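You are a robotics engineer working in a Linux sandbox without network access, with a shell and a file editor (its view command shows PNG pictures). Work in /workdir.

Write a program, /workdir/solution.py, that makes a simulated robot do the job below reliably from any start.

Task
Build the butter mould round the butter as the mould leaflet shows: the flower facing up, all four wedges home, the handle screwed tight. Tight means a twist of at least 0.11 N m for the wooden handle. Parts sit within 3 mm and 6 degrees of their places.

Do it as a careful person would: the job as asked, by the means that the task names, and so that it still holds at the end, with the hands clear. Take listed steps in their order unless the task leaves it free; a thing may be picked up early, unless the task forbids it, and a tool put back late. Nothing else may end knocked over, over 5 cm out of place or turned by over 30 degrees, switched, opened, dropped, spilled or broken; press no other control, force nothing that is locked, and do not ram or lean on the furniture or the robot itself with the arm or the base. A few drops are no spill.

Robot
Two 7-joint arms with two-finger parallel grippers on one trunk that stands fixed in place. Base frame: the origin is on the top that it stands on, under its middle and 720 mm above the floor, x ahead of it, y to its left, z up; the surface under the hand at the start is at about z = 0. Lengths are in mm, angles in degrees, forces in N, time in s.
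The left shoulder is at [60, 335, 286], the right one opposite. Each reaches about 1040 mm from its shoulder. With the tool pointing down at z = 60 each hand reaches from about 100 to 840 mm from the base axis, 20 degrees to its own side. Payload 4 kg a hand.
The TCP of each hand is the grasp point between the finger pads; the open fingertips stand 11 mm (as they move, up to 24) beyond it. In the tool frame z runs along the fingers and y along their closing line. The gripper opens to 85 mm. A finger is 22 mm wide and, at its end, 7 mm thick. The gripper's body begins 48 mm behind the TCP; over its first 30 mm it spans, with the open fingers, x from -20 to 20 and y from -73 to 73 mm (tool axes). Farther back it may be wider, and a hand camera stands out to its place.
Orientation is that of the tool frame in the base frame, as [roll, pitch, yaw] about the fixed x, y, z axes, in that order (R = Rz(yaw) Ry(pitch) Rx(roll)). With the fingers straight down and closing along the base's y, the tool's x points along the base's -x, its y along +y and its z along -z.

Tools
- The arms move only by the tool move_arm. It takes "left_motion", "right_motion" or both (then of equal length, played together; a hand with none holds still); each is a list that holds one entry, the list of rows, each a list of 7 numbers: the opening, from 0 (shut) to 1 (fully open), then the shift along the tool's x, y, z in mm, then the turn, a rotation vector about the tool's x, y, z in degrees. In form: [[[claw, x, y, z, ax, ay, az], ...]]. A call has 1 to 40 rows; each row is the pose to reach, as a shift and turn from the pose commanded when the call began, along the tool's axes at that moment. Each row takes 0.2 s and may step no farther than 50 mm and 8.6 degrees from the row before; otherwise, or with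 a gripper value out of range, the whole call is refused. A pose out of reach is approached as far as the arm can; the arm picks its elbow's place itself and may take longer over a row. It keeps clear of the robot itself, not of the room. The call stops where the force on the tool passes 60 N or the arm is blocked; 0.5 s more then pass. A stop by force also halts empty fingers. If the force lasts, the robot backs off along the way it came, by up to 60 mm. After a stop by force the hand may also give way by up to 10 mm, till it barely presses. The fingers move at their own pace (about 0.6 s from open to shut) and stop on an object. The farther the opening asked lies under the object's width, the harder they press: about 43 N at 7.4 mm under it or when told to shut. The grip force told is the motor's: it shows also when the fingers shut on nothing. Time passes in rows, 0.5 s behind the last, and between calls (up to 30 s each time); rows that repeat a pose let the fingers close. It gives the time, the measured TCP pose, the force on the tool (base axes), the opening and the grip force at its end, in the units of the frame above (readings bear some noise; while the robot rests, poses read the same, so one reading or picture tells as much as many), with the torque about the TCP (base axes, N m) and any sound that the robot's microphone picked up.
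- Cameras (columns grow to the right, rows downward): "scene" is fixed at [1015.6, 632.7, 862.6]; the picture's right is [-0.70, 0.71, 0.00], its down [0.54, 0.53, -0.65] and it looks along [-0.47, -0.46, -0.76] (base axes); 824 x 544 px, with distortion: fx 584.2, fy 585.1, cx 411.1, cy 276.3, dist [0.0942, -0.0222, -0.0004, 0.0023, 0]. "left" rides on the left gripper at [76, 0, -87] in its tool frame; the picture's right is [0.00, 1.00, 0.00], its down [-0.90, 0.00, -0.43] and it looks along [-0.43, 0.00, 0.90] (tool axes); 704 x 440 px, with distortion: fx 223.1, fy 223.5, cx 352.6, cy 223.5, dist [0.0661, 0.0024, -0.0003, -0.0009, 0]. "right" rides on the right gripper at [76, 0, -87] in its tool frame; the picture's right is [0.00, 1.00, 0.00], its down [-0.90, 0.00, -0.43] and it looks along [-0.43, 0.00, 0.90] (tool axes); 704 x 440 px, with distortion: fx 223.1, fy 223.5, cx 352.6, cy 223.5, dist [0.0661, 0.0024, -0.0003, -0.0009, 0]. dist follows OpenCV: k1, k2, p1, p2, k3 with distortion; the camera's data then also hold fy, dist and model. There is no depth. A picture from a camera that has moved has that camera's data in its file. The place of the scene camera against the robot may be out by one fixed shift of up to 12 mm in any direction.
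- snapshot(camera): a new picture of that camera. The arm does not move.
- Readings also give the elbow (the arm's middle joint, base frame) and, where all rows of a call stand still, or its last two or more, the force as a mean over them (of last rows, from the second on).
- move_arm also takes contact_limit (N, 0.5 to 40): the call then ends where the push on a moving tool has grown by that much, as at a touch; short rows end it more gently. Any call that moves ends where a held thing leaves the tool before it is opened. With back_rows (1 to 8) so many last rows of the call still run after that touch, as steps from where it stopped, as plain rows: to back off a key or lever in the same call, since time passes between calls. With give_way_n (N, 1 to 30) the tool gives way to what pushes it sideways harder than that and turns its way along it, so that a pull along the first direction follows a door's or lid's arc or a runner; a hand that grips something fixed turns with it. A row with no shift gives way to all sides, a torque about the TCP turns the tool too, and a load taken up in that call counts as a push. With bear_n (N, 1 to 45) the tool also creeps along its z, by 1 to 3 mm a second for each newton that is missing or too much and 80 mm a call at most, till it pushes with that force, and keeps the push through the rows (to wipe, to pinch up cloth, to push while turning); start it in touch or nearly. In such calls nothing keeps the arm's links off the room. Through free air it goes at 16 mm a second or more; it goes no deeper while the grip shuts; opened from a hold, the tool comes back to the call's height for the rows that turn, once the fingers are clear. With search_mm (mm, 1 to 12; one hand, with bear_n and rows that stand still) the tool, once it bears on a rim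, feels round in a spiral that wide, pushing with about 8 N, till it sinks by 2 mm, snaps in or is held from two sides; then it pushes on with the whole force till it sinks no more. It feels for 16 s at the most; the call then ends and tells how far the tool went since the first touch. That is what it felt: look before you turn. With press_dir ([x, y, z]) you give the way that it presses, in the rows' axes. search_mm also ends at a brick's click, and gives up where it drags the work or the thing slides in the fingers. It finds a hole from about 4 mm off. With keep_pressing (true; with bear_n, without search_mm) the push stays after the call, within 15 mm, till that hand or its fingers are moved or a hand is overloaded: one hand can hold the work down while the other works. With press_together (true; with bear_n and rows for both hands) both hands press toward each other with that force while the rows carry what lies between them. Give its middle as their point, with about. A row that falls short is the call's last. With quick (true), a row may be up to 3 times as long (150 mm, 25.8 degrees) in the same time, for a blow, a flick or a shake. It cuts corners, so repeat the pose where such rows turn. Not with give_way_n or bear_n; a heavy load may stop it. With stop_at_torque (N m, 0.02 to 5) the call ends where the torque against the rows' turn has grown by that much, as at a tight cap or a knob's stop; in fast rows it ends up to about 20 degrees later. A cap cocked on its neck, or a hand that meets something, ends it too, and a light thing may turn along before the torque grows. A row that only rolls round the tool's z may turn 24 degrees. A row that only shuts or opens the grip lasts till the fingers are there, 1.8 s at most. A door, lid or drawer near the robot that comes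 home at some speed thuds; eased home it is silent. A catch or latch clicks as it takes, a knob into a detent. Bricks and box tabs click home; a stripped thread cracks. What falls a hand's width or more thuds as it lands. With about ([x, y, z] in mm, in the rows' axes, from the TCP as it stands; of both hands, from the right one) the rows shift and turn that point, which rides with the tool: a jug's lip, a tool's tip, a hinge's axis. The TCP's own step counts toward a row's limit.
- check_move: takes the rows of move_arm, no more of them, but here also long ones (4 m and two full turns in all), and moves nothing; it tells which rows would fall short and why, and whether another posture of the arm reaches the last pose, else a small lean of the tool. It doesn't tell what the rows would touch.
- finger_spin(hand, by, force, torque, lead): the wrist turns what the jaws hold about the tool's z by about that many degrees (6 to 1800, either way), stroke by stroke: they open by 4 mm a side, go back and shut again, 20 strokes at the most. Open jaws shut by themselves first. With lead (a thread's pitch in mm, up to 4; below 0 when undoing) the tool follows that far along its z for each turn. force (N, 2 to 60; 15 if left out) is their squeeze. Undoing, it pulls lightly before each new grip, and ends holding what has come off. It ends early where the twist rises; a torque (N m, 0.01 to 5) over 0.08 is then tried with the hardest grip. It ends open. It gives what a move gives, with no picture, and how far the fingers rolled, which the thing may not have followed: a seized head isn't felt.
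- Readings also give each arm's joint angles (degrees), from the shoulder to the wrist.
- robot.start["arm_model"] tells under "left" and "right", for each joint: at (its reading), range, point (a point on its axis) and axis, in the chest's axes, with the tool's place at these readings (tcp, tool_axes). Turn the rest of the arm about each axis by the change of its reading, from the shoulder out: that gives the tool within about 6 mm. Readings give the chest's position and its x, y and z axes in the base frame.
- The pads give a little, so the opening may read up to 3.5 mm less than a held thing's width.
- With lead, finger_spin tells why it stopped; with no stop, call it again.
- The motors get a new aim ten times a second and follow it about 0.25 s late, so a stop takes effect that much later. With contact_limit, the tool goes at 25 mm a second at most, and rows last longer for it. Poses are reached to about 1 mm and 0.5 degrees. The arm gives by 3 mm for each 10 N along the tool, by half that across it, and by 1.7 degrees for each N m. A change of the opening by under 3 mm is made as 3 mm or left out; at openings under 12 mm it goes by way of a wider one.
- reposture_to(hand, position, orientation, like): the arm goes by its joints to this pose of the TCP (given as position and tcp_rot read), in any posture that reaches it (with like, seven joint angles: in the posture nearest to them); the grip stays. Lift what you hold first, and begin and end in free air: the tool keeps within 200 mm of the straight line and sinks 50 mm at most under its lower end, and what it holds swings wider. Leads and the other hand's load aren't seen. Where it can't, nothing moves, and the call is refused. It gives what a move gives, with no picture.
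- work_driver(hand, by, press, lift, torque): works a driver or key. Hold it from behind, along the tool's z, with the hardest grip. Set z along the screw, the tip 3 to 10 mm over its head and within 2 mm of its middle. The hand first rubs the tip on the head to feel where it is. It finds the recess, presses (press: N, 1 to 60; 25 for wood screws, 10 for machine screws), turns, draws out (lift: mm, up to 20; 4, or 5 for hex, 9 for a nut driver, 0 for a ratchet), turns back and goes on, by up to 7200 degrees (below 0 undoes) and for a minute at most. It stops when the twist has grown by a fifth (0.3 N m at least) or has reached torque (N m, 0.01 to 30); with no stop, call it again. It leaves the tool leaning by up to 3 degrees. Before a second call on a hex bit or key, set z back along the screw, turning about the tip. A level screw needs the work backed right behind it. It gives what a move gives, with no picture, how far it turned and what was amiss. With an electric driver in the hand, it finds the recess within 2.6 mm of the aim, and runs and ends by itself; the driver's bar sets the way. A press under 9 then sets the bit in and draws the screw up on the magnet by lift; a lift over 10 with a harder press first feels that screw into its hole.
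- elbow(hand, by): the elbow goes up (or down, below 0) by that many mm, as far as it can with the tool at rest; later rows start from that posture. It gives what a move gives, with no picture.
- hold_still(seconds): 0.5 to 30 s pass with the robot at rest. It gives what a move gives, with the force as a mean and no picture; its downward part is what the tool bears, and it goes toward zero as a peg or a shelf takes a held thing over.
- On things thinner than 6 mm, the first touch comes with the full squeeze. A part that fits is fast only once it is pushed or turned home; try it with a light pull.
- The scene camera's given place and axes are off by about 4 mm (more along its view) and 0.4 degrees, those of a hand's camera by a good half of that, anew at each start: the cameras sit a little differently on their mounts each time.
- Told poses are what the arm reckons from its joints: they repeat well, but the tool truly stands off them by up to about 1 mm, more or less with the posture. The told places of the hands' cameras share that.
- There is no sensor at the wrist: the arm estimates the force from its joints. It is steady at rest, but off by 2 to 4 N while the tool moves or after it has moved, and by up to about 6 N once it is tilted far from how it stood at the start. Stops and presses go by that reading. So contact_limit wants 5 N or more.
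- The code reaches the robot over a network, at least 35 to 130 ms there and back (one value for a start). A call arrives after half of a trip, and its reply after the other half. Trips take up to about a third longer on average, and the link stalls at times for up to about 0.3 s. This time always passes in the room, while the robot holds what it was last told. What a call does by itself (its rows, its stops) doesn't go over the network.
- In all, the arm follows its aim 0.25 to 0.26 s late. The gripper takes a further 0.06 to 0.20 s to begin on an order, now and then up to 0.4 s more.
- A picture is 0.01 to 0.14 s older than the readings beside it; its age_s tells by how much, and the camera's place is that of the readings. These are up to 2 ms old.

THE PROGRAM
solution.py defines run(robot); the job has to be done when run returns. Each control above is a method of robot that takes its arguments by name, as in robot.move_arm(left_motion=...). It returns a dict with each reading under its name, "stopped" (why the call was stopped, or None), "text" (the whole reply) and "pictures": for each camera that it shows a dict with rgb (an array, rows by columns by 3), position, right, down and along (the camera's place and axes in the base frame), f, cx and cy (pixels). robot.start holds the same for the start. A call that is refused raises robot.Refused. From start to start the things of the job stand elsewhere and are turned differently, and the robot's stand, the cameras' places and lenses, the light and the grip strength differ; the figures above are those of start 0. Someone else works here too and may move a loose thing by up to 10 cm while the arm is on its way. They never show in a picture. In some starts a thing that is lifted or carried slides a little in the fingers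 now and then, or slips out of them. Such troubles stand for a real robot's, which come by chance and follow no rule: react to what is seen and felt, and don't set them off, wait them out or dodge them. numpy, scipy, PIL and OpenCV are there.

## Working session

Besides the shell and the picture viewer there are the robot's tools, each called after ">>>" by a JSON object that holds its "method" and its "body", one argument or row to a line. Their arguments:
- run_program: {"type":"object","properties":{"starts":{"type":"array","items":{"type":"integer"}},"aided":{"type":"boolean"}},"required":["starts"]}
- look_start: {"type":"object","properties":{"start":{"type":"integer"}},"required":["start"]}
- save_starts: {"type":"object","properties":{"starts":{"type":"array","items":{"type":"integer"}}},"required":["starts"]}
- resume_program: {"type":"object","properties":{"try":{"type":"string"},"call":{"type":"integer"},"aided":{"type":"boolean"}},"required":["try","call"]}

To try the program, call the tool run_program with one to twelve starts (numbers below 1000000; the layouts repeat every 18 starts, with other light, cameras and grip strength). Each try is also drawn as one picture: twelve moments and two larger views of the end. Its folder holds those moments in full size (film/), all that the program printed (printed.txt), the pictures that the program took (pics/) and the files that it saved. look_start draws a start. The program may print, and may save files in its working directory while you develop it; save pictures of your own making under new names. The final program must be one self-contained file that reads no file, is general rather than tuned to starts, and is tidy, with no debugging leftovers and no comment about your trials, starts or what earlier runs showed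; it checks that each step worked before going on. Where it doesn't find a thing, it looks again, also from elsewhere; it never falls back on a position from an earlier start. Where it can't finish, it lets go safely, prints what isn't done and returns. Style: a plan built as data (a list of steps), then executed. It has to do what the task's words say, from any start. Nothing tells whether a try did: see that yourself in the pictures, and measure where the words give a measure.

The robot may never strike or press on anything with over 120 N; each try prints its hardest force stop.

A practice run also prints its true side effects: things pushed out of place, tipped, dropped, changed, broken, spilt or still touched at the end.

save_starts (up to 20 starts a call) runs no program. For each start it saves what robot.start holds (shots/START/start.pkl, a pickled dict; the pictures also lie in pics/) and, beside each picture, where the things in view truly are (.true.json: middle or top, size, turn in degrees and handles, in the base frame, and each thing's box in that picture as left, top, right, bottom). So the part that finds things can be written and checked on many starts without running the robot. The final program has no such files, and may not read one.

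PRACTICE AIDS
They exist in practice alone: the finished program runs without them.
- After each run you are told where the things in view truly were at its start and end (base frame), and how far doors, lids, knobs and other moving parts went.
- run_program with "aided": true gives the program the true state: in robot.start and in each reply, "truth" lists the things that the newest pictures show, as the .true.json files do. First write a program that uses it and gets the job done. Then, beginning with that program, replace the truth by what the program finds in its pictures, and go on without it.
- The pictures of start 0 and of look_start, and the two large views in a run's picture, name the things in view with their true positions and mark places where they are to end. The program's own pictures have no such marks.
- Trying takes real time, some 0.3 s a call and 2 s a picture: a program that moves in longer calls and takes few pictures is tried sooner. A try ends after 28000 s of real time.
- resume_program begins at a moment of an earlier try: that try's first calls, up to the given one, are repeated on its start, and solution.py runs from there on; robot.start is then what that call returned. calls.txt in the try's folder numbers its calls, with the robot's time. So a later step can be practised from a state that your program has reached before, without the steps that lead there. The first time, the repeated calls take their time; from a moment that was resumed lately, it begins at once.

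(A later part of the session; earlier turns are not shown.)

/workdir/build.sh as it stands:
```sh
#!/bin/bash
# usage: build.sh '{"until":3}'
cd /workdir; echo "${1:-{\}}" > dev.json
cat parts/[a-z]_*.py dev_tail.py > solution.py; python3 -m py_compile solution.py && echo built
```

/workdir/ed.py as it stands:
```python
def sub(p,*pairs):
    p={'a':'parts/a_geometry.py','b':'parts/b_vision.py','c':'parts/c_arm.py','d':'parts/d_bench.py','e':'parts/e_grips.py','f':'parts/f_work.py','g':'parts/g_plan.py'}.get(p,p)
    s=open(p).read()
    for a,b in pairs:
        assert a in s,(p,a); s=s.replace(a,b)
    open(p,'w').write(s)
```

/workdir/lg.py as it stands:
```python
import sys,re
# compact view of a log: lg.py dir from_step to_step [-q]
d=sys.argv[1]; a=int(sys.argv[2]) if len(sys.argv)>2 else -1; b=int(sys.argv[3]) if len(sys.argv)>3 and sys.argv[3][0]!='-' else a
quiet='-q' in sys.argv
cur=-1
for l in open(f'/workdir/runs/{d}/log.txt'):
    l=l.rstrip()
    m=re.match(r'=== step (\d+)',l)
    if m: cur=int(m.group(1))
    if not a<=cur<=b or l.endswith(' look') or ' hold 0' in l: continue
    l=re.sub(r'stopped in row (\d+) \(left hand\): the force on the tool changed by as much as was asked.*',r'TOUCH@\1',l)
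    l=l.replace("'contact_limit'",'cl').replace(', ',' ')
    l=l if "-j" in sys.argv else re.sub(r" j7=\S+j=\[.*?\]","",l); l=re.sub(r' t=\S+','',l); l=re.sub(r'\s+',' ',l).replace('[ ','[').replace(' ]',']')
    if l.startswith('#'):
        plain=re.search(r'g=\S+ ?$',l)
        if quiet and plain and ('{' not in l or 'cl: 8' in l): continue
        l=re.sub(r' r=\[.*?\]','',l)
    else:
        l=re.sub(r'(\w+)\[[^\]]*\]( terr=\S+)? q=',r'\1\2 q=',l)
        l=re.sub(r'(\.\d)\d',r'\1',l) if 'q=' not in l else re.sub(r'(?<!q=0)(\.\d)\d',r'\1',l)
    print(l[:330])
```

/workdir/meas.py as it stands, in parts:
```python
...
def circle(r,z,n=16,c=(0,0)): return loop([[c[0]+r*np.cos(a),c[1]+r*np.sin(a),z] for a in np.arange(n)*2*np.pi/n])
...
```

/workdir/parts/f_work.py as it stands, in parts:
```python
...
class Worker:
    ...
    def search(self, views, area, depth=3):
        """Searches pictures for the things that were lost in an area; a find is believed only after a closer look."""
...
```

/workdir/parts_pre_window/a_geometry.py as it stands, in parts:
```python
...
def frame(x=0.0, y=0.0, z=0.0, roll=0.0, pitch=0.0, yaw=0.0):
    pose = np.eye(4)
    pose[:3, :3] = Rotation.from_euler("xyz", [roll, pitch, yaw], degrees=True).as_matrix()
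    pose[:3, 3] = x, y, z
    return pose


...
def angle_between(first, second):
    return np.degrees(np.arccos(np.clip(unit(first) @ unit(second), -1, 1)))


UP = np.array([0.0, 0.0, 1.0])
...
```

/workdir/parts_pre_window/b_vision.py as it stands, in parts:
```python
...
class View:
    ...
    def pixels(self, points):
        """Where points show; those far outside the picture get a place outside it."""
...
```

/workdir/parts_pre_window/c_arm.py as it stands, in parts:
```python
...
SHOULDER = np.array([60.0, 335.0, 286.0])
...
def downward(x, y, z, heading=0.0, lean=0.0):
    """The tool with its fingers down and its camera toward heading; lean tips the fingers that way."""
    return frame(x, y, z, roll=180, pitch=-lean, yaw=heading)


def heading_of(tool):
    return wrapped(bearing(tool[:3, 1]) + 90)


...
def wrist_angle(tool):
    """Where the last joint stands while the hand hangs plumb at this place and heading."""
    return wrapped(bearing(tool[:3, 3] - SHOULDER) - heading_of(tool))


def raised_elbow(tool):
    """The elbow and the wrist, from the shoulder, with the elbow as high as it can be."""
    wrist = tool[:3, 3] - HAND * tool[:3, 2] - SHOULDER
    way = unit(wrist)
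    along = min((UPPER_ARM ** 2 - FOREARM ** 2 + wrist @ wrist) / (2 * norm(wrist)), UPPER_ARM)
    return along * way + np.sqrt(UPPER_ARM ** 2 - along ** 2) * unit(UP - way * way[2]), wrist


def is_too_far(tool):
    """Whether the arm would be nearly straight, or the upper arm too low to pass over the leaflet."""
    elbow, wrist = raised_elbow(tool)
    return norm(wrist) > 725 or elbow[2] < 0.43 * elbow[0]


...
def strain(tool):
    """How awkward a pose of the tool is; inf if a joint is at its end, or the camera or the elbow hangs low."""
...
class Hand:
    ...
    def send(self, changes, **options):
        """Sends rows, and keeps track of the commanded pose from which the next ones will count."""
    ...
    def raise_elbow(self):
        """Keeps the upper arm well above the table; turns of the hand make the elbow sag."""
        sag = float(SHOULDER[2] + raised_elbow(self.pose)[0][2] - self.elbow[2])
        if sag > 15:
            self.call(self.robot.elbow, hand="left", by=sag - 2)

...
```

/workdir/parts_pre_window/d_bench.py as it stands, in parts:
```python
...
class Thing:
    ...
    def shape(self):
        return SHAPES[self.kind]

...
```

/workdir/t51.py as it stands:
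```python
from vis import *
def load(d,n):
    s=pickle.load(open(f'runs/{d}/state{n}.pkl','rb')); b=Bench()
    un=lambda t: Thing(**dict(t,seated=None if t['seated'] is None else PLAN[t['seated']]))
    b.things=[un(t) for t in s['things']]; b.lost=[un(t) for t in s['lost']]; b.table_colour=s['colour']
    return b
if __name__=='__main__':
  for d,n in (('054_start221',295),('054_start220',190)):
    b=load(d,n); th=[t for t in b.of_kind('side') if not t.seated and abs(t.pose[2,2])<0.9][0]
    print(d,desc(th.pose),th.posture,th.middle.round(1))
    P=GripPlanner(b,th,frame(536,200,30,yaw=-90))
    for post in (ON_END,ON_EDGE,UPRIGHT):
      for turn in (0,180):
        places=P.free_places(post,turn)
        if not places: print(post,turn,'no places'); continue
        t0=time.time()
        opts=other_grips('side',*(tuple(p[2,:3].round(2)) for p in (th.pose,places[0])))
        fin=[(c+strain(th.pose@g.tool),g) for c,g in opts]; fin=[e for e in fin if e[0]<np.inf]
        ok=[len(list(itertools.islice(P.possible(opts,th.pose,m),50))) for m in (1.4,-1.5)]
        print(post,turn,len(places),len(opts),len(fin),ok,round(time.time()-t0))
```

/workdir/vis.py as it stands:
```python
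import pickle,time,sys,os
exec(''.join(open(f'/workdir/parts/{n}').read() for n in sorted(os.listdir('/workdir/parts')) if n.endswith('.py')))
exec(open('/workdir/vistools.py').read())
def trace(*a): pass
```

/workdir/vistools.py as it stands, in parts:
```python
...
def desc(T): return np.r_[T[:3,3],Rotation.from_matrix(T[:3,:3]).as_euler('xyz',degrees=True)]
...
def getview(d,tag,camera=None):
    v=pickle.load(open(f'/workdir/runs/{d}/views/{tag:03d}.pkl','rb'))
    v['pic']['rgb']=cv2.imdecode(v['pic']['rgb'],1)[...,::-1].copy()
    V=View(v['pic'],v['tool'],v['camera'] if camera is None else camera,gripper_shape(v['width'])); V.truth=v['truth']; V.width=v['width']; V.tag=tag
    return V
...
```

```bash
cd /workdir && python3 lg.py 055_start220 4 4 -j | cut -c1-270 | head -40
```

```text
=== step 4 near side (resume at call 191) cpu 1
 grip: side[402.1 197.2 6.5 50.3 0.0 -88.2] terr=0.6 -1.5 [387.0 118.0 51.0 179.9 4.3 -178.2] 23.8 [380. 670. 0. 0. 0. -133.6] [342.4 597.1 41.8 180. -46. 136.3]
#192 move 23 p=[415.9 208.2 119.3] F=[-0.6 0.4 -1.1] w=24.4 g=0.1 j7=41.8,51,sag=2,j=[8 25 -14 115 10 41]
#193 move 16 p=[431.2 233.3 125.4] F=[1.1 2.8 0.4] w=24.4 g=0.1 j7=133.6,163,sag=25,j=[-17 32 -45 113 31 48]
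#194 elbo 0 {'hand': 'left' 'by': 22.99931975596371} p=[431.4 233.2 125.5] F=[1.1 -0.7 -0.9] w=24.4 g=0.1 j7=150.0,163,sag=5,j=[-2 26 -22 113 14 43]
#196 move 7 p=[383.1 117.4 124.4] F=[-0.6 3.2 -2.1] w=24.4 g=0.0 j7=126.1,144,sag=4,j=[19 25 -21 116 18 39]
 inspect: side terr=0.6 q=0.80 l=77 n=441 [402.1 197.0 6.3 50.3 0.0 -88.1] fit#1
#198 move 4 p=[383.1 117.7 99.8] F=[1.3 1.2 0.4] w=24.4 g=0.0 j7=123.2,144,sag=4,j=[21 28 -19 118 21 34]
#199 move 12 {cl: 8} p=[387.6 118.2 51.6] F=[1.4 1.3 4.0] w=24.4 g=0.1 j7=121.3,145,sag=3,j=[24 34 -15 119 24 27]
#200 move 1 p=[387.8 117.9 51.4] F=[2.0 1.1 3.5] w=18.7 g=20.5 j7=121.3,145,sag=3,j=[24 34 -15 119 24 27]
#201 move 4 p=[387.2 118.1 65.3] F=[0.2 -0.2 -2.1] w=18.7 g=20.5 j7=121.4,145,sag=4,j=[24 32 -15 119 23 28]
#202 move 40 p=[365.9 339.5 417.8] F=[1.6 0.8 -1.5] w=18.7 g=20.7 j7=34.1,33,sag=-0,j=[-5 -1 -3 87 0 94]
#203 move 23 p=[342.8 590.4 417.1] F=[2.7 0.6 -1.6] w=18.7 g=20.9 j7=-85.8,-91,sag=1,j=[-25 10 22 76 -4 95]
#204 move 6 p=[342.7 596.1 418.0] F=[1.3 2.9 0.1] w=18.7 g=20.8 j7=-103.4,-93,sag=2,j=[-12 14 20 76 18 97]
#205 move 4 p=[343.2 596.4 417.5] F=[0.5 2.0 0.3] w=18.7 g=20.8 j7=-113.2,-94,sag=2,j=[-2 20 20 78 33 102]
#206 move 19 p=[342.7 596.3 83.7] F=[-0.1 1.3 -1.3] w=18.7 g=20.7 j7=-142.1,-94,sag=6,j=[-2 48 19 104 31 58]
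 held: side terr=1.7 q=0.76 l=76 n=161 [379.4 669.7 41.6 1.5 -0.2 -133.5] [0.8 0.1 0.2 -0.0 -1.7 0.0] fit#2
#208 move 8 p=[342.1 596.8 114.7] F=[1.5 0.7 -0.2] w=18.7 g=21.0 j7=-123.5,-94,sag=2,j=[-17 31 13 111 21 48]
#209 move 5 p=[343.0 596.6 115.7] F=[0.3 1.0 -2.4] w=18.7 g=21.1 j7=-93.6,-94,sag=1,j=[-44 26 -1 113 0 41]
#210 move 23 p=[408.7 729.2 114.6] F=[-0.8 1.4 -1.9] w=18.7 g=20.8 j7=47.1,73,sag=38,j=[-72 48 -42 84 35 61]
#211 move 8 p=[436.7 722.0 124.7] F=[-1.7 3.6 -0.9] w=18.7 g=20.0 j7=74.0,93,sag=65,j=[-80 55 -55 79 32 64] stopped in row 7 (left hand): the arm was blocked (forearm on something outside); the commanded pose is now the measured one the left forearm leant on something u
#212 move 1 p=[437.7 721.5 125.0] F=[-0.2 1.3 0.6] w=18.7 g=20.8 j7=74.0,93,sag=66,j=[-80 55 -55 79 32 64] the left forearm leant on something up to 5 N hardest press of base trunk or arm so far: 55 N stops so far: 1
 SETBACK the arm was stopped in row 7 (left hand): the arm was blocked (forearm on something outside); the commanded pose is now the measured one (resume at call 212) cpu 95
#213 move 2 p=[437.7 721.5 125.0] F=[0.0 1.1 0.7] w=18.7 g=20.4 j7=74.0,93,sag=67,j=[-80 55 -55 79 32 64] the left forearm leant on something up to 5 N hardest press of base trunk or arm so far: 55 N stops so far: 1
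#214 move 5 p=[454.2 703.3 135.4] F=[-0.4 1.5 -1.9] w=18.7 g=20.4 j7=77.3,93,sag=74,j=[-81 56 -58 79 30 64] stopped in row 3 (left hand): the arm was blocked (forearm on something outside); the commanded pose is now the measured one the left forearm leant on something u
#215 move 1 p=[453.2 702.7 134.8] F=[1.1 0.8 -0.5] w=18.7 g=20.5 j7=77.4,93,sag=74,j=[-82 56 -58 79 30 64] the left forearm leant on something up to 14 N hardest press of base trunk or arm so far: 55 N stops so far: 2
 SETBACK the arm was stopped in row 3 (left hand): the arm was blocked (forearm on something outside); the commanded pose is now the measured one (resume at call 215) cpu 96
#216 move 2 p=[453.2 702.7 134.8] F=[1.0 0.8 -0.6] w=18.7 g=20.6 j7=77.4,93,sag=74,j=[-82 56 -58 79 30 64] the left forearm leant on something up to 5 N hardest press of base trunk or arm so far: 55 N stops so far: 2
#217 move 5 p=[462.7 687.4 143.3] F=[-0.1 0.3 -0.7] w=18.7 g=20.4 j7=79.3,93,sag=78,j=[-82 56 -60 79 28 65] stopped in row 3 (left hand): the arm was blocked (forearm on something outside); the commanded pose is now the measured one the left forearm leant on something u
#218 move 1 p=[462.6 687.4 143.2] F=[0.0 0.3 -0.7] w=18.7 g=21.2 j7=79.4,93,sag=78,j=[-82 56 -60 79 28 65] the left forearm leant on something up to 5 N hardest press of base trunk or arm so far: 59 N stops so far: 3
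 SETBACK the arm was stopped in row 3 (left hand): the arm was blocked (forearm on something outside); the commanded pose is now the measured one (resume at call 218) cpu 97
#219 move 2 p=[462.6 687.4 143.2] F=[0.1 0.4 -0.6] w=18.7 g=21.1 j7=79.4,93,sag=78,j=[-82 56 -60 79 28 65] the left forearm leant on something up to 5 N hardest press of base trunk or arm so far: 59 N stops so far: 3
#220 move 6 p=[475.4 668.6 156.2] F=[-1.2 4.4 -0.7] w=18.7 g=21.8 j7=82.5,94,sag=87,j=[-83 58 -63 79 25 66] stopped in row 3 (left hand): the arm was blocked (forearm on something outside); the commanded pose is now the measured one the left forearm leant on something u
#221 move 1 p=[475.4 668.5 154.9] F=[1.2 2.5 0.4] w=18.7 g=20.6 j7=82.4,93,sag=86,j=[-83 58 -63 79 25 65] the left forearm leant on something up to 20 N hardest press of base trunk or arm so far: 80 N stops so far: 4
 SETBACK the arm was stopped in row 3 (left hand): the arm was blocked (forearm on something outside); the commanded pose is now the measured one (resume at call 221) cpu 98
#222 move 2 p=[475.4 668.5 154.9] F=[1.1 2.4 0.4] w=18.7 g=20.7 j7=82.4,93,sag=86,j=[-83 58 -63 79 25 65] the left forearm leant on something up to 6 N hardest press of base trunk or arm so far: 80 N stops so far: 4
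#223 move 6 p=[479.3 657.5 162.2] F=[-1.7 -0.4 0.4] w=18.7 g=20.7 j7=84.0,94,sag=90,j=[-83 58 -64 78 24 66] stopped in row 3 (left hand): the arm was blocked (forearm on something outside); the commanded pose is now the measured one the left forearm leant on something u
#224 move 1 p=[479.8 657.8 161.9] F=[-2.3 0.3 -1.3] w=18.7 g=20.9 j7=84.1,94,sag=90,j=[-83 58 -64 78 24 66] the left forearm leant on something up to 12 N hardest press of base trunk or arm so far: 80 N stops so far: 5
 SETBACK the arm was stopped in row 3 (left hand): the arm was blocked (forearm on something outside); the commanded pose is now the measured one (resume at call 224) cpu 99
```

```bash
cd /workdir && ls runs/055_start220/film | tr '\n' ' '; python3 -c "
import cv2
im=cv2.imread('runs/055_start220/film.png'); print(im.shape); h=im.shape[0]
cv2.imwrite('v/h.png',cv2.resize(im,None,fx=1300/im.shape[1],fy=1300/im.shape[1],interpolation=cv2.INTER_AREA))"
```

```text
00_0s.png 01_23s.png 02_47s.png 03_95s.png 04_118s.png 05_142s.png 06_185s.png 07_216s.png 08_255s.png 09_301s.png 10_445s.png 11_513s.png (1000, 1280, 3)
```

View /workdir/v/h.png

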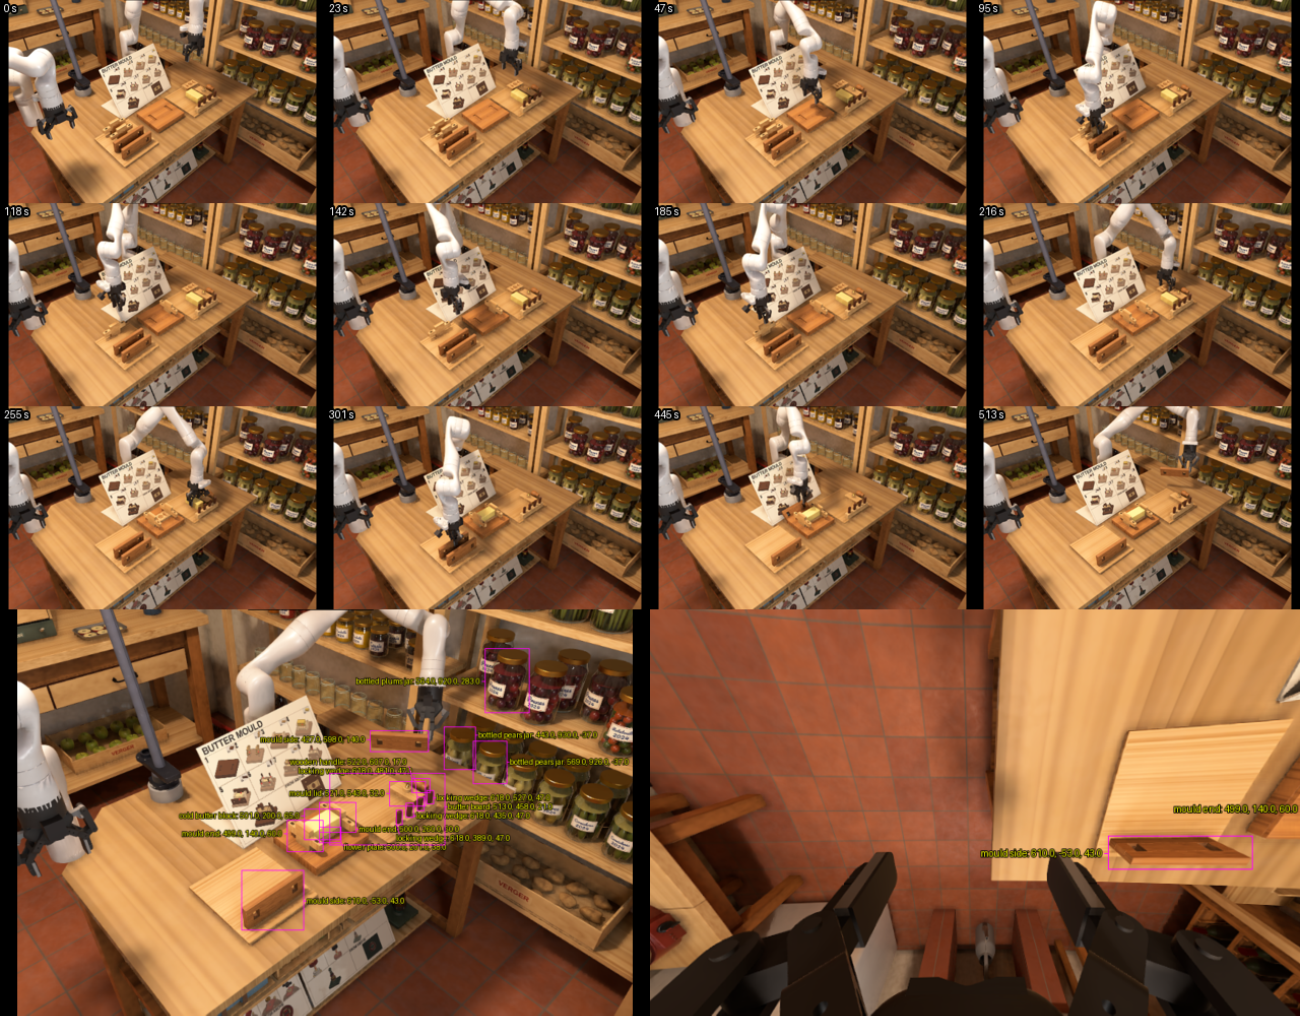

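```bash
cd /workdir && cp runs/055_start220/film/11_513s.png v/h.png; grep -m2 "forearm leant" runs/055_start220/log.txt | cut -c200-600; cat > t54.py <<'E'
from t51 import *
for p,r in (((436.7,722.0,124.7),0),):
    tool=downward(*p,-48); e,w=raised_elbow(tool); print(e+SHOULDER,w+SHOULDER)
t=frame(342.47, 597.16,  41.87, 180.  , -46.  , 136.31)
for dp in (0,-1,-2,-3):
    tool=t@frame(pitch=dp); elbow,wrist=raised_elbow(tool); hinge,bend=np.cross(wrist-elbow,tool[:3,2]),angle_between(wrist-elbow,tool[:3,2])
    print(strain(tool),angle_between(tool[:3,2],-UP),tool[2,0],wrist_angle(tool),norm(wrist),bend,angle_between(hinge,np.cross(UP,wrist)),angle_between(hinge,-tool[:3,1]))
E
python3 t54.py; grep -l "leant" runs/0[3-5]*/log.txt | tr '\n' ' '
```

```text
on something outside); the commanded pose is now the measured one the left forearm leant on something, up to 59 N hardest press of base, trunk or arm so far: 55 N stops so far: 1
s of base, trunk or arm so far: 55 N stops so far: 1
[252.17 532.42 604.07] [436.7 722.  434.2]
3.3458260635137655 45.99999999999999 0.7193398003386512 -93.4456486244413 457.4340381063222 61.10577022599241 43.81671607095207 157.48273267509043
3.2465796963430322 45.0 0.7071067811865476 -93.4456486244413 455.1805703378522 60.18168103355002 43.617883318755645 157.0124378477294
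3.1496439172228214 44.0 0.6946583704589974 -93.4456486244413 452.94841329006607 59.257384501187 43.408817218108005 156.52324033050095
3.055024097163431 42.99999999999999 0.6819983600624985 -93.4456486244413 450.73856852407545 58.333016848281595 43.188626102624696 156.0142793828672
runs/033_start16/log.txt runs/034_start17/log.txt runs/044_start24/log.txt runs/055_start220/log.txt 
```

View /workdir/v/h.png

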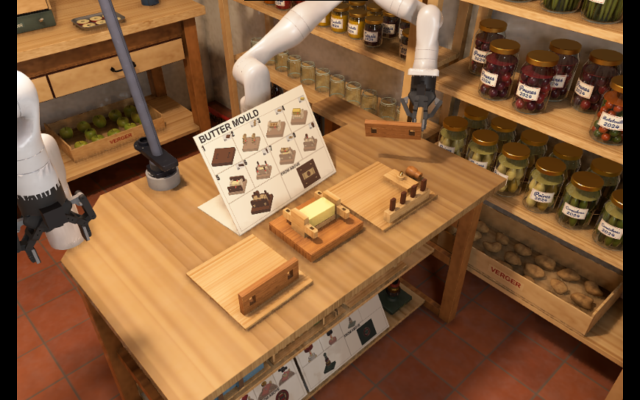

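```bash
cd /workdir && grep -h -m1 "leant" runs/033_start16/log.txt runs/034_start17/log.txt runs/044_start24/log.txt | sed -E 's/ +/ /g' | cut -c1-330; ls runs/054_start220/views | head -14 | tr '\n' ' '; cat > t55.py <<'E'
from vis import *
import glob,json
d='054_start220'
ims=[]
for f in sorted(os.listdir(f'runs/{d}/views'))[:8]:
    v=getview(d,int(f[:-4]))
    if v.tool[1,3]>470 and abs(heading_of(v.tool))<10:
        im=v.picture['rgb'].copy()
        for y,z,c in ((750,0,(0,255,0)),(800,0,(0,255,0)),(750,205,(255,0,255)),(800,205,(0,0,255)),(850,205,(0,255,255))):
            p=v.pixels(np.c_[np.linspace(200,800,30),np.full(30,y),np.full(30,z)])
            for q in p: cv2.circle(im,tuple(int(a) for a in q),1,c,-1)
        ims.append(im); print(desc(v.tool))
cv2.imwrite('v/h.png',np.hstack(ims)[...,::-1])
ys={}
for f in glob.glob('shots/*/pics/*scene.true.json'):
    t=json.load(open(f)); t=t if isinstance(t,list) else t.get('things',t)
    for a in t:
        ys.setdefault(a['name'],[]).append(a.get('middle',[0,0,0])[1])
print({k:(min(v),max(v)) for k,v in ys.items()})
E
python3 t55.py
```

```text
#318 t=669.0 move 18 {'contact_limit': 6} p=[413.6 -70.1 76.7] r=[-179.7 -56.1 -133.4] F=[-0.3 -1.9 3.6] w=16.0 g=20.3 j7=102.9,84,sag=106,j=[-5 77 -59 78 4 59] the left upper arm leant on something, up to 16 N
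#400 t=1090.3 move 18 {'contact_limit': 6} p=[460.4 658.2 57.3] r=[180.0 -54.4 130.3] F=[1.8 -1.0 3.7] w=53.9 g=40.7 j7=-102.8,-91,sag=103,j=[15 77 61 78 -9 64] the left upper arm leant on something, up to 18 N
#420 t=832.4 move 24 p=[738.5 548.2 109.1] r=[179.8 -0.2 -72.3] F=[-2.0 0.4 0.1] w=85.2 g=0.0 j7=100.6,90,sag=41,j=[-9 76 74 20 -70 98] the left upper arm leant on something, up to 6 N
006.pkl 008.pkl 010.pkl 012.pkl 014.pkl 016.pkl 018.pkl 020.pkl 022.pkl 024.pkl 026.pkl 029.pkl 031.pkl 033.pkl [ 580.   480.5  219.7 -179.9   -0.1    0. ]
[ 400.3  560.1  230.3 -179.9   -0.2    0. ]
{'mould end': (0, 0), 'mould side': (0, 0), 'locking wedge': (0, 0), 'flower plate': (0, 0), 'cold butter block': (0, 0), 'mould lid': (0, 0), 'wooden handle': (0, 0), 'mould leaflet': (0, 0), 'mould wall board': (0, 0), 'butter board': (0, 0), 'mould base': (0, 0), 'bottled plums jar': (0, 0)}
```

View /workdir/v/h.png

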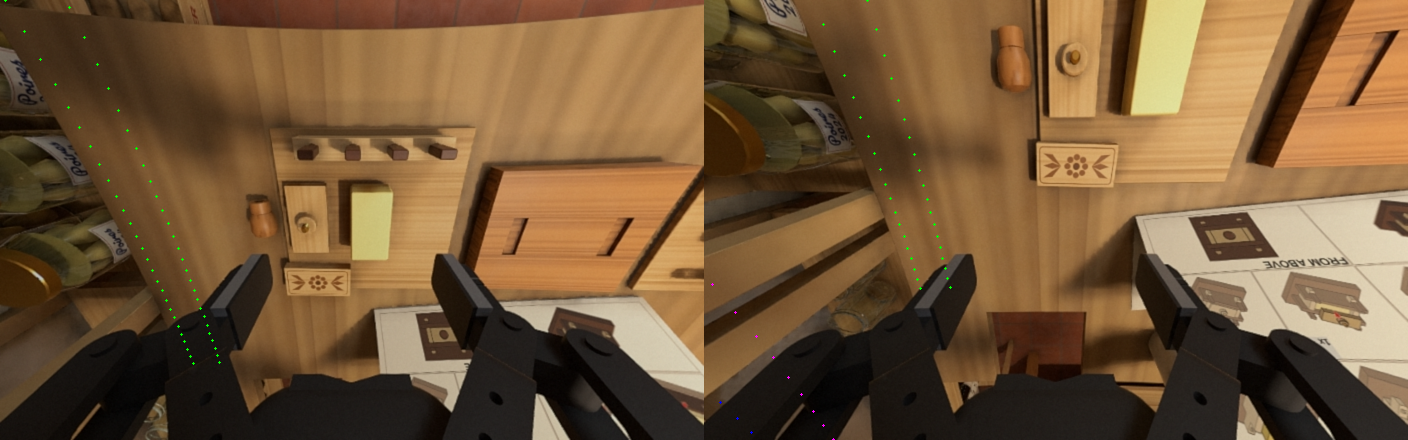

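```bash
cd /workdir && cat > e3.py <<'E'
from ed import sub
sub('c',
('''def strain(tool):
    """How awkward a pose of the tool is; inf if a joint is at its end, or the camera or the elbow hangs low."""
    lean, turn = angle_between(tool[:3, 2], -UP), abs(wrist_angle(tool))
    if lean > 57 or tool[2, 0] < -0.66 or turn > 155 or is_too_far(tool):
''','''def strain(tool, slack=0):
    """How awkward a pose of the tool is; inf if a joint nears its end (less slack degrees), or the camera or elbow hangs low."""
    lean, turn = angle_between(tool[:3, 2], -UP), abs(wrist_angle(tool))
    if lean > 57 + slack or tool[2, 0] < -0.66 - slack / 80 or turn > 155 + slack or is_too_far(tool):
'''),
('''< 256 or bend > 108
            or angle_between(hinge, np.cross(UP, wrist)) > 75 or angle_between(hinge, -tool[:3, 1]) > 158):
''','''< 256 or bend > 108 + slack
            or angle_between(hinge, np.cross(UP, wrist)) > 75 + slack or angle_between(hinge, -tool[:3, 1]) > 158 + slack):
'''),
('''norm(changes[-1][3:]) < 160 and lean < 20):''','''norm(changes[-1][3:]) < 95 and lean < 20):'''),
('''            if lean > 10:
                self.raise_elbow()
''','''            if poses or lean > 10:
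                self.raise_elbow()
'''),
('''"""Keeps the upper arm well above the table; turns of the hand make the elbow sag."""''',
 '''"""Keeps the arm well above the table and off the shelves; turns of the hand make the elbow swing out and sag."""'''))
sub('f',
('''        return room > -2 and strain(tool) < np.inf
''','''        return room > -2 and strain(tool, 4) < np.inf
'''),
('''        hand.send(np.zeros((2, 6)))
        if thing and''','''        hand.send(np.zeros((2, 6)))
        hand.raise_elbow()
        if thing and'''))
E
python3 e3.py; python3 - <<'E'
import re,glob,numpy as np
for d in sorted(glob.glob('/workdir/runs/05[34]_*')):
    best=(0,);ms=0
    for l in open(d+'/log.txt'):
        m=re.search(r'^#(\d+).*sag=(-?\d+),j=\[(-?\d+) (-?\d+)',l)
        if m:
            j1,j2=np.radians([int(m[3]),int(m[4])]); y=335-421*np.sin(j2)*np.sin(j1); ms=max(ms,int(m[2]))
            best=max(best,(round(y),int(m[1]),int(m[2])))
    print(d[-12:],best,ms,end=' | ')
E
./build.sh '{"resume":"/workdir/runs/054_start220/state190.pkl","until":5,"patience":6,"draws":3}'
```

```text
053_start218 (631, 237, 20) 31 | 053_start219 (655, 392, 16) 53 | 053_start220 (437, 234, 8) 23 | 053_start221 (557, 560, 12) 23 | 053_start222 (592, 129, 26) 36 | 053_start223 (589, 357, 2) 31 | 053_start224 (586, 504, 1) 39 | 053_start225 (561, 436, 22) 43 | 054_start220 (456, 315, 1) 31 | 054_start221 (637, 242, 23) 23 | 054_start225 (660, 323, 19) 42 | 054_start226 (675, 388, 14) 64 | 054_start227 (637, 462, 15) 59 | 054_start228 (586, 401, 1) 85 | 054_start229 (532, 429, 26) 32 | 054_start230 (629, 388, 12) 57 | built
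```

>>> {"method": "resume_program", "body": {
  "try": "054_start220",
  "call": 190,
  "aided": true
}}

```text
start 220: the program ran to its end; ended at 551 s after 57 calls; force stops 0; side effects: none; picture: runs/056_start220/film.png
truly, at the start (base frame, mm): mould end middle [490.0, -57.0, 46.0], turned -178.0 degrees; mould side middle [610.0, -53.0, 43.0], turned 92.0 degrees; mould end middle [430.0, -58.0, 46.0], turned -178.0 degrees; mould side middle [550.0, -55.0, 43.0], turned 92.0 degrees; locking wedge middle [618.0, 389.0, 47.0], turned 90.0 degrees; locking wedge middle [618.0, 435.0, 47.0], turned 90.0 degrees; locking wedge middle [618.0, 481.0, 47.0], turned 90.0 degrees; locking wedge middle [618.0, 527.0, 47.0], turned 90.0 degrees; flower plate middle [415.0, 536.0, 18.0], turned 89.0 degrees; cold butter block middle [521.0, 458.0, 29.0], turned 180.0 degrees; mould lid middle [521.0, 543.0, 32.0], turned 180.0 degrees; wooden handle middle [522.0, 607.0, 17.0], turned -79.0 degrees; butter board middle [513.0, 458.0, 21.0], turned 90.0 degrees; mould base middle [500.0, 200.0, 15.0], turned 90.0 degrees; mould wall board middle [525.0, -56.0, 5.0], turned 92.0 degrees; mould leaflet middle [263.0, 223.0, 133.0], turned 96.0 degrees
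truly, at the end (base frame, mm): mould end middle [501.0, 260.0, 60.0], turned -90.0 degrees; mould side middle [610.0, -53.0, 43.0], turned 92.0 degrees; mould end middle [501.0, 140.0, 60.0], turned -90.0 degrees; mould side middle [464.0, 201.0, 63.0], turned -90.0 degrees; locking wedge middle [618.0, 389.0, 47.0], turned 90.0 degrees; locking wedge middle [618.0, 435.0, 47.0], turned 90.0 degrees; locking wedge middle [618.0, 481.0, 47.0], turned 90.0 degrees; locking wedge middle [618.0, 527.0, 47.0], turned 90.0 degrees; flower plate middle [500.0, 201.0, 38.0], turned -90.0 degrees; cold butter block middle [501.0, 200.0, 65.0], turned 90.0 degrees; mould lid middle [521.0, 543.0, 32.0], turned 180.0 degrees; wooden handle middle [522.0, 607.0, 17.0], turned -79.0 degrees; mould base middle [500.0, 200.0, 15.0], turned 90.0 degrees; mould leaflet middle [258.0, 223.0, 133.0], turned 95.0 degrees; butter board middle [513.0, 458.0, 21.0], turned 90.0 degrees; mould wall board middle [525.0, -56.0, 5.0], turned 92.0 degrees
cpu 95 calls 247
```

```bash
cd /workdir && python3 lg.py 056_start220 4 4 -q | cut -c1-200 | head -24; ./build.sh '{"resume":"/workdir/runs/054_start221/state295.pkl","until":6,"patience":6,"draws":3}'
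```

```text
=== step 4 near side (resume at call 191) cpu 0
 grip: side[402.1 197.2 6.5 50.3 0.0 -88.2] terr=0.6 -1.5 [387.0 118.0 51.0 179.9 4.3 -178.2] 23.8 [380. 670. 0. 0. 0. -133.6] [342.4 597.1 41.8 180. -46. 136.3]
#195 elbo 0 {'hand': 'left' 'by': 23.086987416017905} p=[431.3 233.1 125.5] F=[0.3 3.0 -1.1] w=24.4 g=0.1
 inspect: side terr=0.6 q=0.81 l=80 n=441 [402.1 197.2 6.4 50.2 0.1 -88.2] fit#1
 held: side terr=2.0 q=0.84 l=84 n=162 [379.7 670.6 41.8 2.5 0.2 -133.8] [0.9 0.1 1.1 -0.2 -2.8 0.0] fit#2
#210 move 18 {cl: 6} p=[344.0 596.3 41.2] F=[1.8 1.1 0.2] w=18.7 g=20.9 TOUCH@16
 grip: side[380. 670. 0. 0. 0. -133.6] terr=1.1 1.4 [380. 670. 59.4 180. 0. 46.3] 42 [463.9 200.1 30.1 0.0 -0.0 90.0] [463.9 200.1 89.6 179.9 0.0 -89.9]
#218 elbo 0 {'hand': 'left' 'by': 15.278308252034549} p=[380.3 670.0 108.6] F=[0.6 1.1 -2.2] w=42.5 g=0.0
 inspect: side terr=1.1 q=0.72 l=66 n=276 [379.9 670.7 -0.2 -0.0 -0.0 -133.5] fit#3
#225 elbo 0 {'hand': 'left' 'by': 14.087754918447104} p=[402.3 338.9 169.5] F=[0.0 0.3 -0.7] w=16.1 g=21.1
 held: side terr=0.4 q=0.78 l=78 n=51 [412.1 199.9 48.0 -0.1 -0.2 -90.0] [-0.3 -0.4 0.0 -0.0 0.0 -0.1] fit#4
 base: base terr=0.4 q=0.71 l=71 n=325 [499.9 200.3 0.1 -0.0 0.0 0.0] fit#5
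 base:host: end terr=0.5 q=0.72 l=72 n=40 [500.1 260.3 24.1 -0. 0.0 0.2] [0.1 -0.0 0.0 0.0 -0.0 0.0] fit#6
 base:host: end terr=0.6 q=0.83 l=83 n=109 [499.5 140.1 24.4 -0.0 0.0 -0.1] [0.0 -0. 0.0 0. -0.0 -0.1] fit#7
 held: side terr=0.9 q=0.81 l=81 n=51 [419.7 200.2 34.5 -0.1 -0.2 -90.0] [-0.0 0.0 0.1 0. -0.0 -0.0] fit#8
 base: base terr=0.4 q=0.71 l=71 n=297 [499.8 200.4 -0.1 -0.0 0.0 0.0] fit#9
 base:host: end terr=0.7 q=0.71 l=71 n=29 [500.1 260.3 23.9 0. 0.0 0.2] [0.1 -0.0 0.0 0.0 -0.0 -0.0] fit#10
 base:host: end terr=0.6 q=0.78 l=78 n=107 [499.4 140.2 24.3 -0.0 0.0 -0.1] [0.0 0. 0.0 -0.0 -0.0 0.0] fit#11
#230 move 8 {cl: 5} p=[419.4 199.1 89.2] F=[0.7 1.0 -0.4] w=16.1 g=20.3 TOUCH@7
 touched: [0.5 -44.1 -0.6 -0.1 -0.0 -0.0]
 settled: side terr=1.4 q=0.76 l=76 n=50 [419.7 199.6 29.9 -0. 0. -90.] [-0.0 0.1 -0. -0. 0. 0.0]
#234 move 18 {cl: 9} p=[443.5 200.9 89.4] F=[1.0 2.6 -2.1] w=16.1 g=21.0
 slid: [-1.1 -20.0 0.2 0.0 -0.0 -0.0]
#238 elbo 0 {'hand': 'left' 'by': 18.29704694921736} p=[443.0 200.6 147.1] F=[-0.4 2.8 1.0] w=30.4 g=0.0
built
```

>>> {"method": "resume_program", "body": {
  "try": "054_start221",
  "call": 295,
  "aided": true
}}

```text
start 221: the program ran to its end; ended at 1003 s after 153 calls; force stops 0; side effects: none; picture: runs/057_start221/film.png
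truly, at the start (base frame, mm): mould end middle [474.0, -78.0, 46.0], turned -172.0 degrees; mould side middle [593.0, -61.0, 43.0], turned 98.0 degrees; mould end middle [415.0, -86.0, 46.0], turned -172.0 degrees; mould side middle [534.0, -69.0, 43.0], turned 98.0 degrees; locking wedge middle [622.0, 396.0, 47.0], turned 88.0 degrees; locking wedge middle [623.0, 442.0, 47.0], turned 88.0 degrees; locking wedge middle [625.0, 488.0, 47.0], turned 88.0 degrees; locking wedge middle [626.0, 534.0, 47.0], turned 88.0 degrees; flower plate middle [647.0, 300.0, 14.0], turned -104.0 degrees; cold butter block middle [527.0, 468.0, 29.0], turned 178.0 degrees; mould lid middle [530.0, 553.0, 32.0], turned 178.0 degrees; wooden handle middle [668.0, 434.0, 17.0], turned 40.0 degrees; mould wall board middle [509.0, -73.0, 5.0], turned 98.0 degrees; mould leaflet middle [254.0, 232.0, 133.0], turned 90.0 degrees; butter board middle [519.0, 469.0, 21.0], turned 88.0 degrees; mould base middle [500.0, 200.0, 15.0], turned 90.0 degrees
truly, at the end (base frame, mm): mould end middle [500.0, 259.0, 60.0], turned -90.0 degrees; mould side middle [536.0, 198.0, 63.0], turned -90.0 degrees; mould end middle [500.0, 139.0, 60.0], turned -90.0 degrees; mould side middle [463.0, 199.0, 63.0], turned 90.0 degrees; locking wedge middle [622.0, 396.0, 47.0], turned 88.0 degrees; locking wedge middle [623.0, 442.0, 47.0], turned 88.0 degrees; locking wedge middle [625.0, 488.0, 47.0], turned 88.0 degrees; locking wedge middle [626.0, 534.0, 47.0], turned 88.0 degrees; cold butter block middle [499.0, 199.0, 65.0], turned 90.0 degrees; mould lid middle [530.0, 553.0, 32.0], turned 178.0 degrees; wooden handle middle [668.0, 434.0, 17.0], turned 40.0 degrees; mould base middle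 [500.0, 200.0, 15.0], turned 90.0 degrees; mould leaflet middle [254.0, 232.0, 133.0], turned 90.0 degrees; butter board middle [519.0, 469.0, 21.0], turned 88.0 degrees; mould wall board middle [509.0, -73.0, 5.0], turned 98.0 degrees
Setback: the side has slipped.
Setback: the side has slipped.
cpu 154 calls 448
```

```bash
cd /workdir && python3 lg.py 057_start221 5 5 -q | grep -v -E "review|base|elbo" | cut -c1-190 | head -40
```

```text
=== step 5 far side (resume at call 296) cpu 1
 grip: side[585.4 111.7 43.1 116.3 4.7 56.1] terr=1.2 1.4 [572.7 26.8 58.0 175.1 16.2 -35.2] 23.8 [495.4 -43.6 18. 90. -0. 48.9] [465.9 -122.1 41.9 180. -10. -41.0]
 inspect: side terr=1.2 q=0.78 l=77 n=415 [586.0 112.1 43.1 116.3 5.0 56.3] fit#1
#305 move 4 p=[573.7 27.5 72.5] F=[-1.3 -0.4 0.3] w=0.0 g=35.7 stopped in row 4 (left hand): the held thing left the tool; the commanded pose is now the measured one
 SETBACK the side has slipped (resume at call 306) cpu 42
 suspect: side terr=0.6 q=0.79 l=80 n=473 [585.6 112.3 43.8 116.9 4.7 53.8] fit#2
 found: side terr=0.8 q=0.79 l=80 n=473 [585.6 112.3 43.8 116.9 4.7 53.8]
 hunted#318 25s lost: []
=== step 5 far side (resume at call 325) cpu 68
 grip: side[585.7 112.3 43.7 116.8 4.8 53.8] terr=0.6 1.4 [569.7 27.9 58.5 174.9 16.7 -37.6] 23.8 [495.4 -43.6 18. 90. -0. 48.9] [465.9 -122.1 41.9 180. -10. -41.0]
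 inspect: side terr=0.6 q=0.82 l=83 n=415 [585.8 112.6 43.9 116.8 4.8 53.9] fit#3
 held: side terr=0.6 q=0.75 l=75 n=168 [494.9 -42.5 59.6 89.9 -0.2 49.0] [-0.7 -0.5 0.2 0.0 0.0 0.1] fit#4
#338 move 18 {cl: 6} p=[466.7 -123.5 42.6] F=[1.5 -1.5 0.2] w=18.7 g=43.7 TOUCH@18
 grip: side[495.4 -43.6 18. 90. -0. 48.9] terr=2.2 1.4 [521.5 -63.2 31.9 180. 40. 48.9] 85.0 [453.8 450.8 98. -163.6 -90. 0.] [488.9 446.6 100.3 180. -50. 106.3]
 inspect: side terr=2.2 q=0.76 l=84 n=324 [495.7 -45.1 17.6 90.0 0.1 49.2] fit#5
 held: side terr=0.7 q=0.79 l=79 n=149 [453.6 450.0 139.4 123.4 -89.7 73.1] [-0.5 -0.0 -0.3 -0.0 0.0 -0.1] fit#6
#356 move 18 {cl: 6} p=[488.9 446.5 100.8] F=[-2.9 -2.4 -1.0] w=65.2 g=43.2 TOUCH@15
 grip: side[453.8 450.8 98. -163.6 -90. 0.] terr=0.0 1.4 [485.8 460.2 146.9 180. 2. 16.3] 36 [419.0 450.0 98. -162.2 -90. 0.] [450.8 460.2 146.9 180. 2. 17.7]
 inspect: side terr=1.0 q=0.86 l=85 n=143 [452.6 451.3 97.4 -55.1 -89.9 -108.5] fit#7
 held: side terr=4.7 q=0.82 l=82 n=82 [418.5 449.9 134.5 112.7 -89.9 86.0] [-0.1 -0.2 5.1 -0.0 0.1 -1.2] fit#8
#371 move 17 {cl: 6} p=[451.5 460.0 152.4] F=[-0.3 -3.2 1.3] w=16.0 g=44.2 TOUCH@15
 grip: side[419.0 450.0 98. -162.2 -90. 0.] terr=0.0 1.4 [483.2 470.6 93.7 180. 34. 17.7] 36 [485. -65. 10. 0. 0. 46.7] [482.1 -68.0 77.4 180. -56. -133.2]
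#377 move 6 p=[537.3 485.5 233.1] F=[-1.7 -1.8 -0.1] w=36.0 g=0.0 left hand out of reach approached as far as the arm can: row 2 (row 2: joint 6 at its end (1 is at the shoulder); short by 1
#378 move 4 p=[546.0 490.9 199.4] F=[-0.8 -0.9 1.1] w=36.0 g=0.1 left hand out of reach approached as far as the arm can: row 3 (row 3: joint 6 at its end (1 is at the shoulder); short by 7.
 inspect: side terr=0.0 q=0.81 l=85 n=206 [418.3 451.5 97.7 101.6 -89.9 94.1] fit#9
 held: side terr=1.4 q=0.58 l=58 n=36 [487.6 -62.9 53.4 0.0 -0.8 46.7] [-0.3 -0.1 -3.1 -0.0 -0.9 -0.0] fit#10
#397 move 4 p=[489.6 -61.0 133.8] F=[-1.0 -1.3 -0.9] w=0.0 g=33.8 stopped in row 1 (left hand): the held thing left the tool; the commanded pose is now the measured one
 SETBACK the side has slipped (resume at call 398) cpu 131
 suspect: side terr=0.2 q=0.66 l=80 n=553 [461.6 -89.7 9.7 0.0 0. 47.4] fit#11
 found: side terr=0.9 q=0.66 l=80 n=553 [461.6 -89.7 9.7 0.0 0. 47.4]
 hunted#410 21s lost: []
=== step 5 far side (resume at call 417) cpu 153
 grip: side[461.6 -89.7 9.7 0.0 -0.0 47.4] terr=0.9 1.4 [461.6 -89.7 69.1 179.9 0.0 -132.5] 42 [534.6 199.4 29.5 0.0 -0.0 90.1] [534.7 199.3 89.0 179.9 0.0 -89.8]
 inspect: side terr=0.9 q=0.86 l=82 n=281 [462.2 -89.9 10.5 0.0 -0.0 47.4] fit#12
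 held: side terr=0.5 q=0.82 l=82 n=54 [587.1 200.6 44.8 -0.2 1.2 -89.7] [-0. -0.3 2. -0.1 -1.3 -0.1] fit#13
 held: side terr=1.2 q=0.82 l=82 n=54 [580.3 199.4 34.7 -0.2 -0.3 -89.7] [-0.0 -0.0 -0.2 -0.0 0.0 0.0] fit#17
#432 move 8 {cl: 5} p=[580.2 199.2 91.1] F=[-2.1 -2.0 0.1] w=16.0 g=44.4 TOUCH@8
 touched: [-0.0 44.0 -1.6 0.0 0.5 -0.0]
 settled: side terr=1.4 q=0.63 l=63 n=50 [580.6 199.5 31.0 -0. 0. -89.7] [0.2 0.0 -0. -0. 0. -0.1]
#436 move 18 {cl: 9} p=[557.0 198.5 91.6] F=[-1.2 -1.6 0.2] w=16.0 g=43.5
```

```bash
cd /workdir && ./build.sh '{"drops":[4,5],"share":[0.55,1.0],"seed":5,"until":6,"patience":12,"draws":5}'
```

```text
built
```

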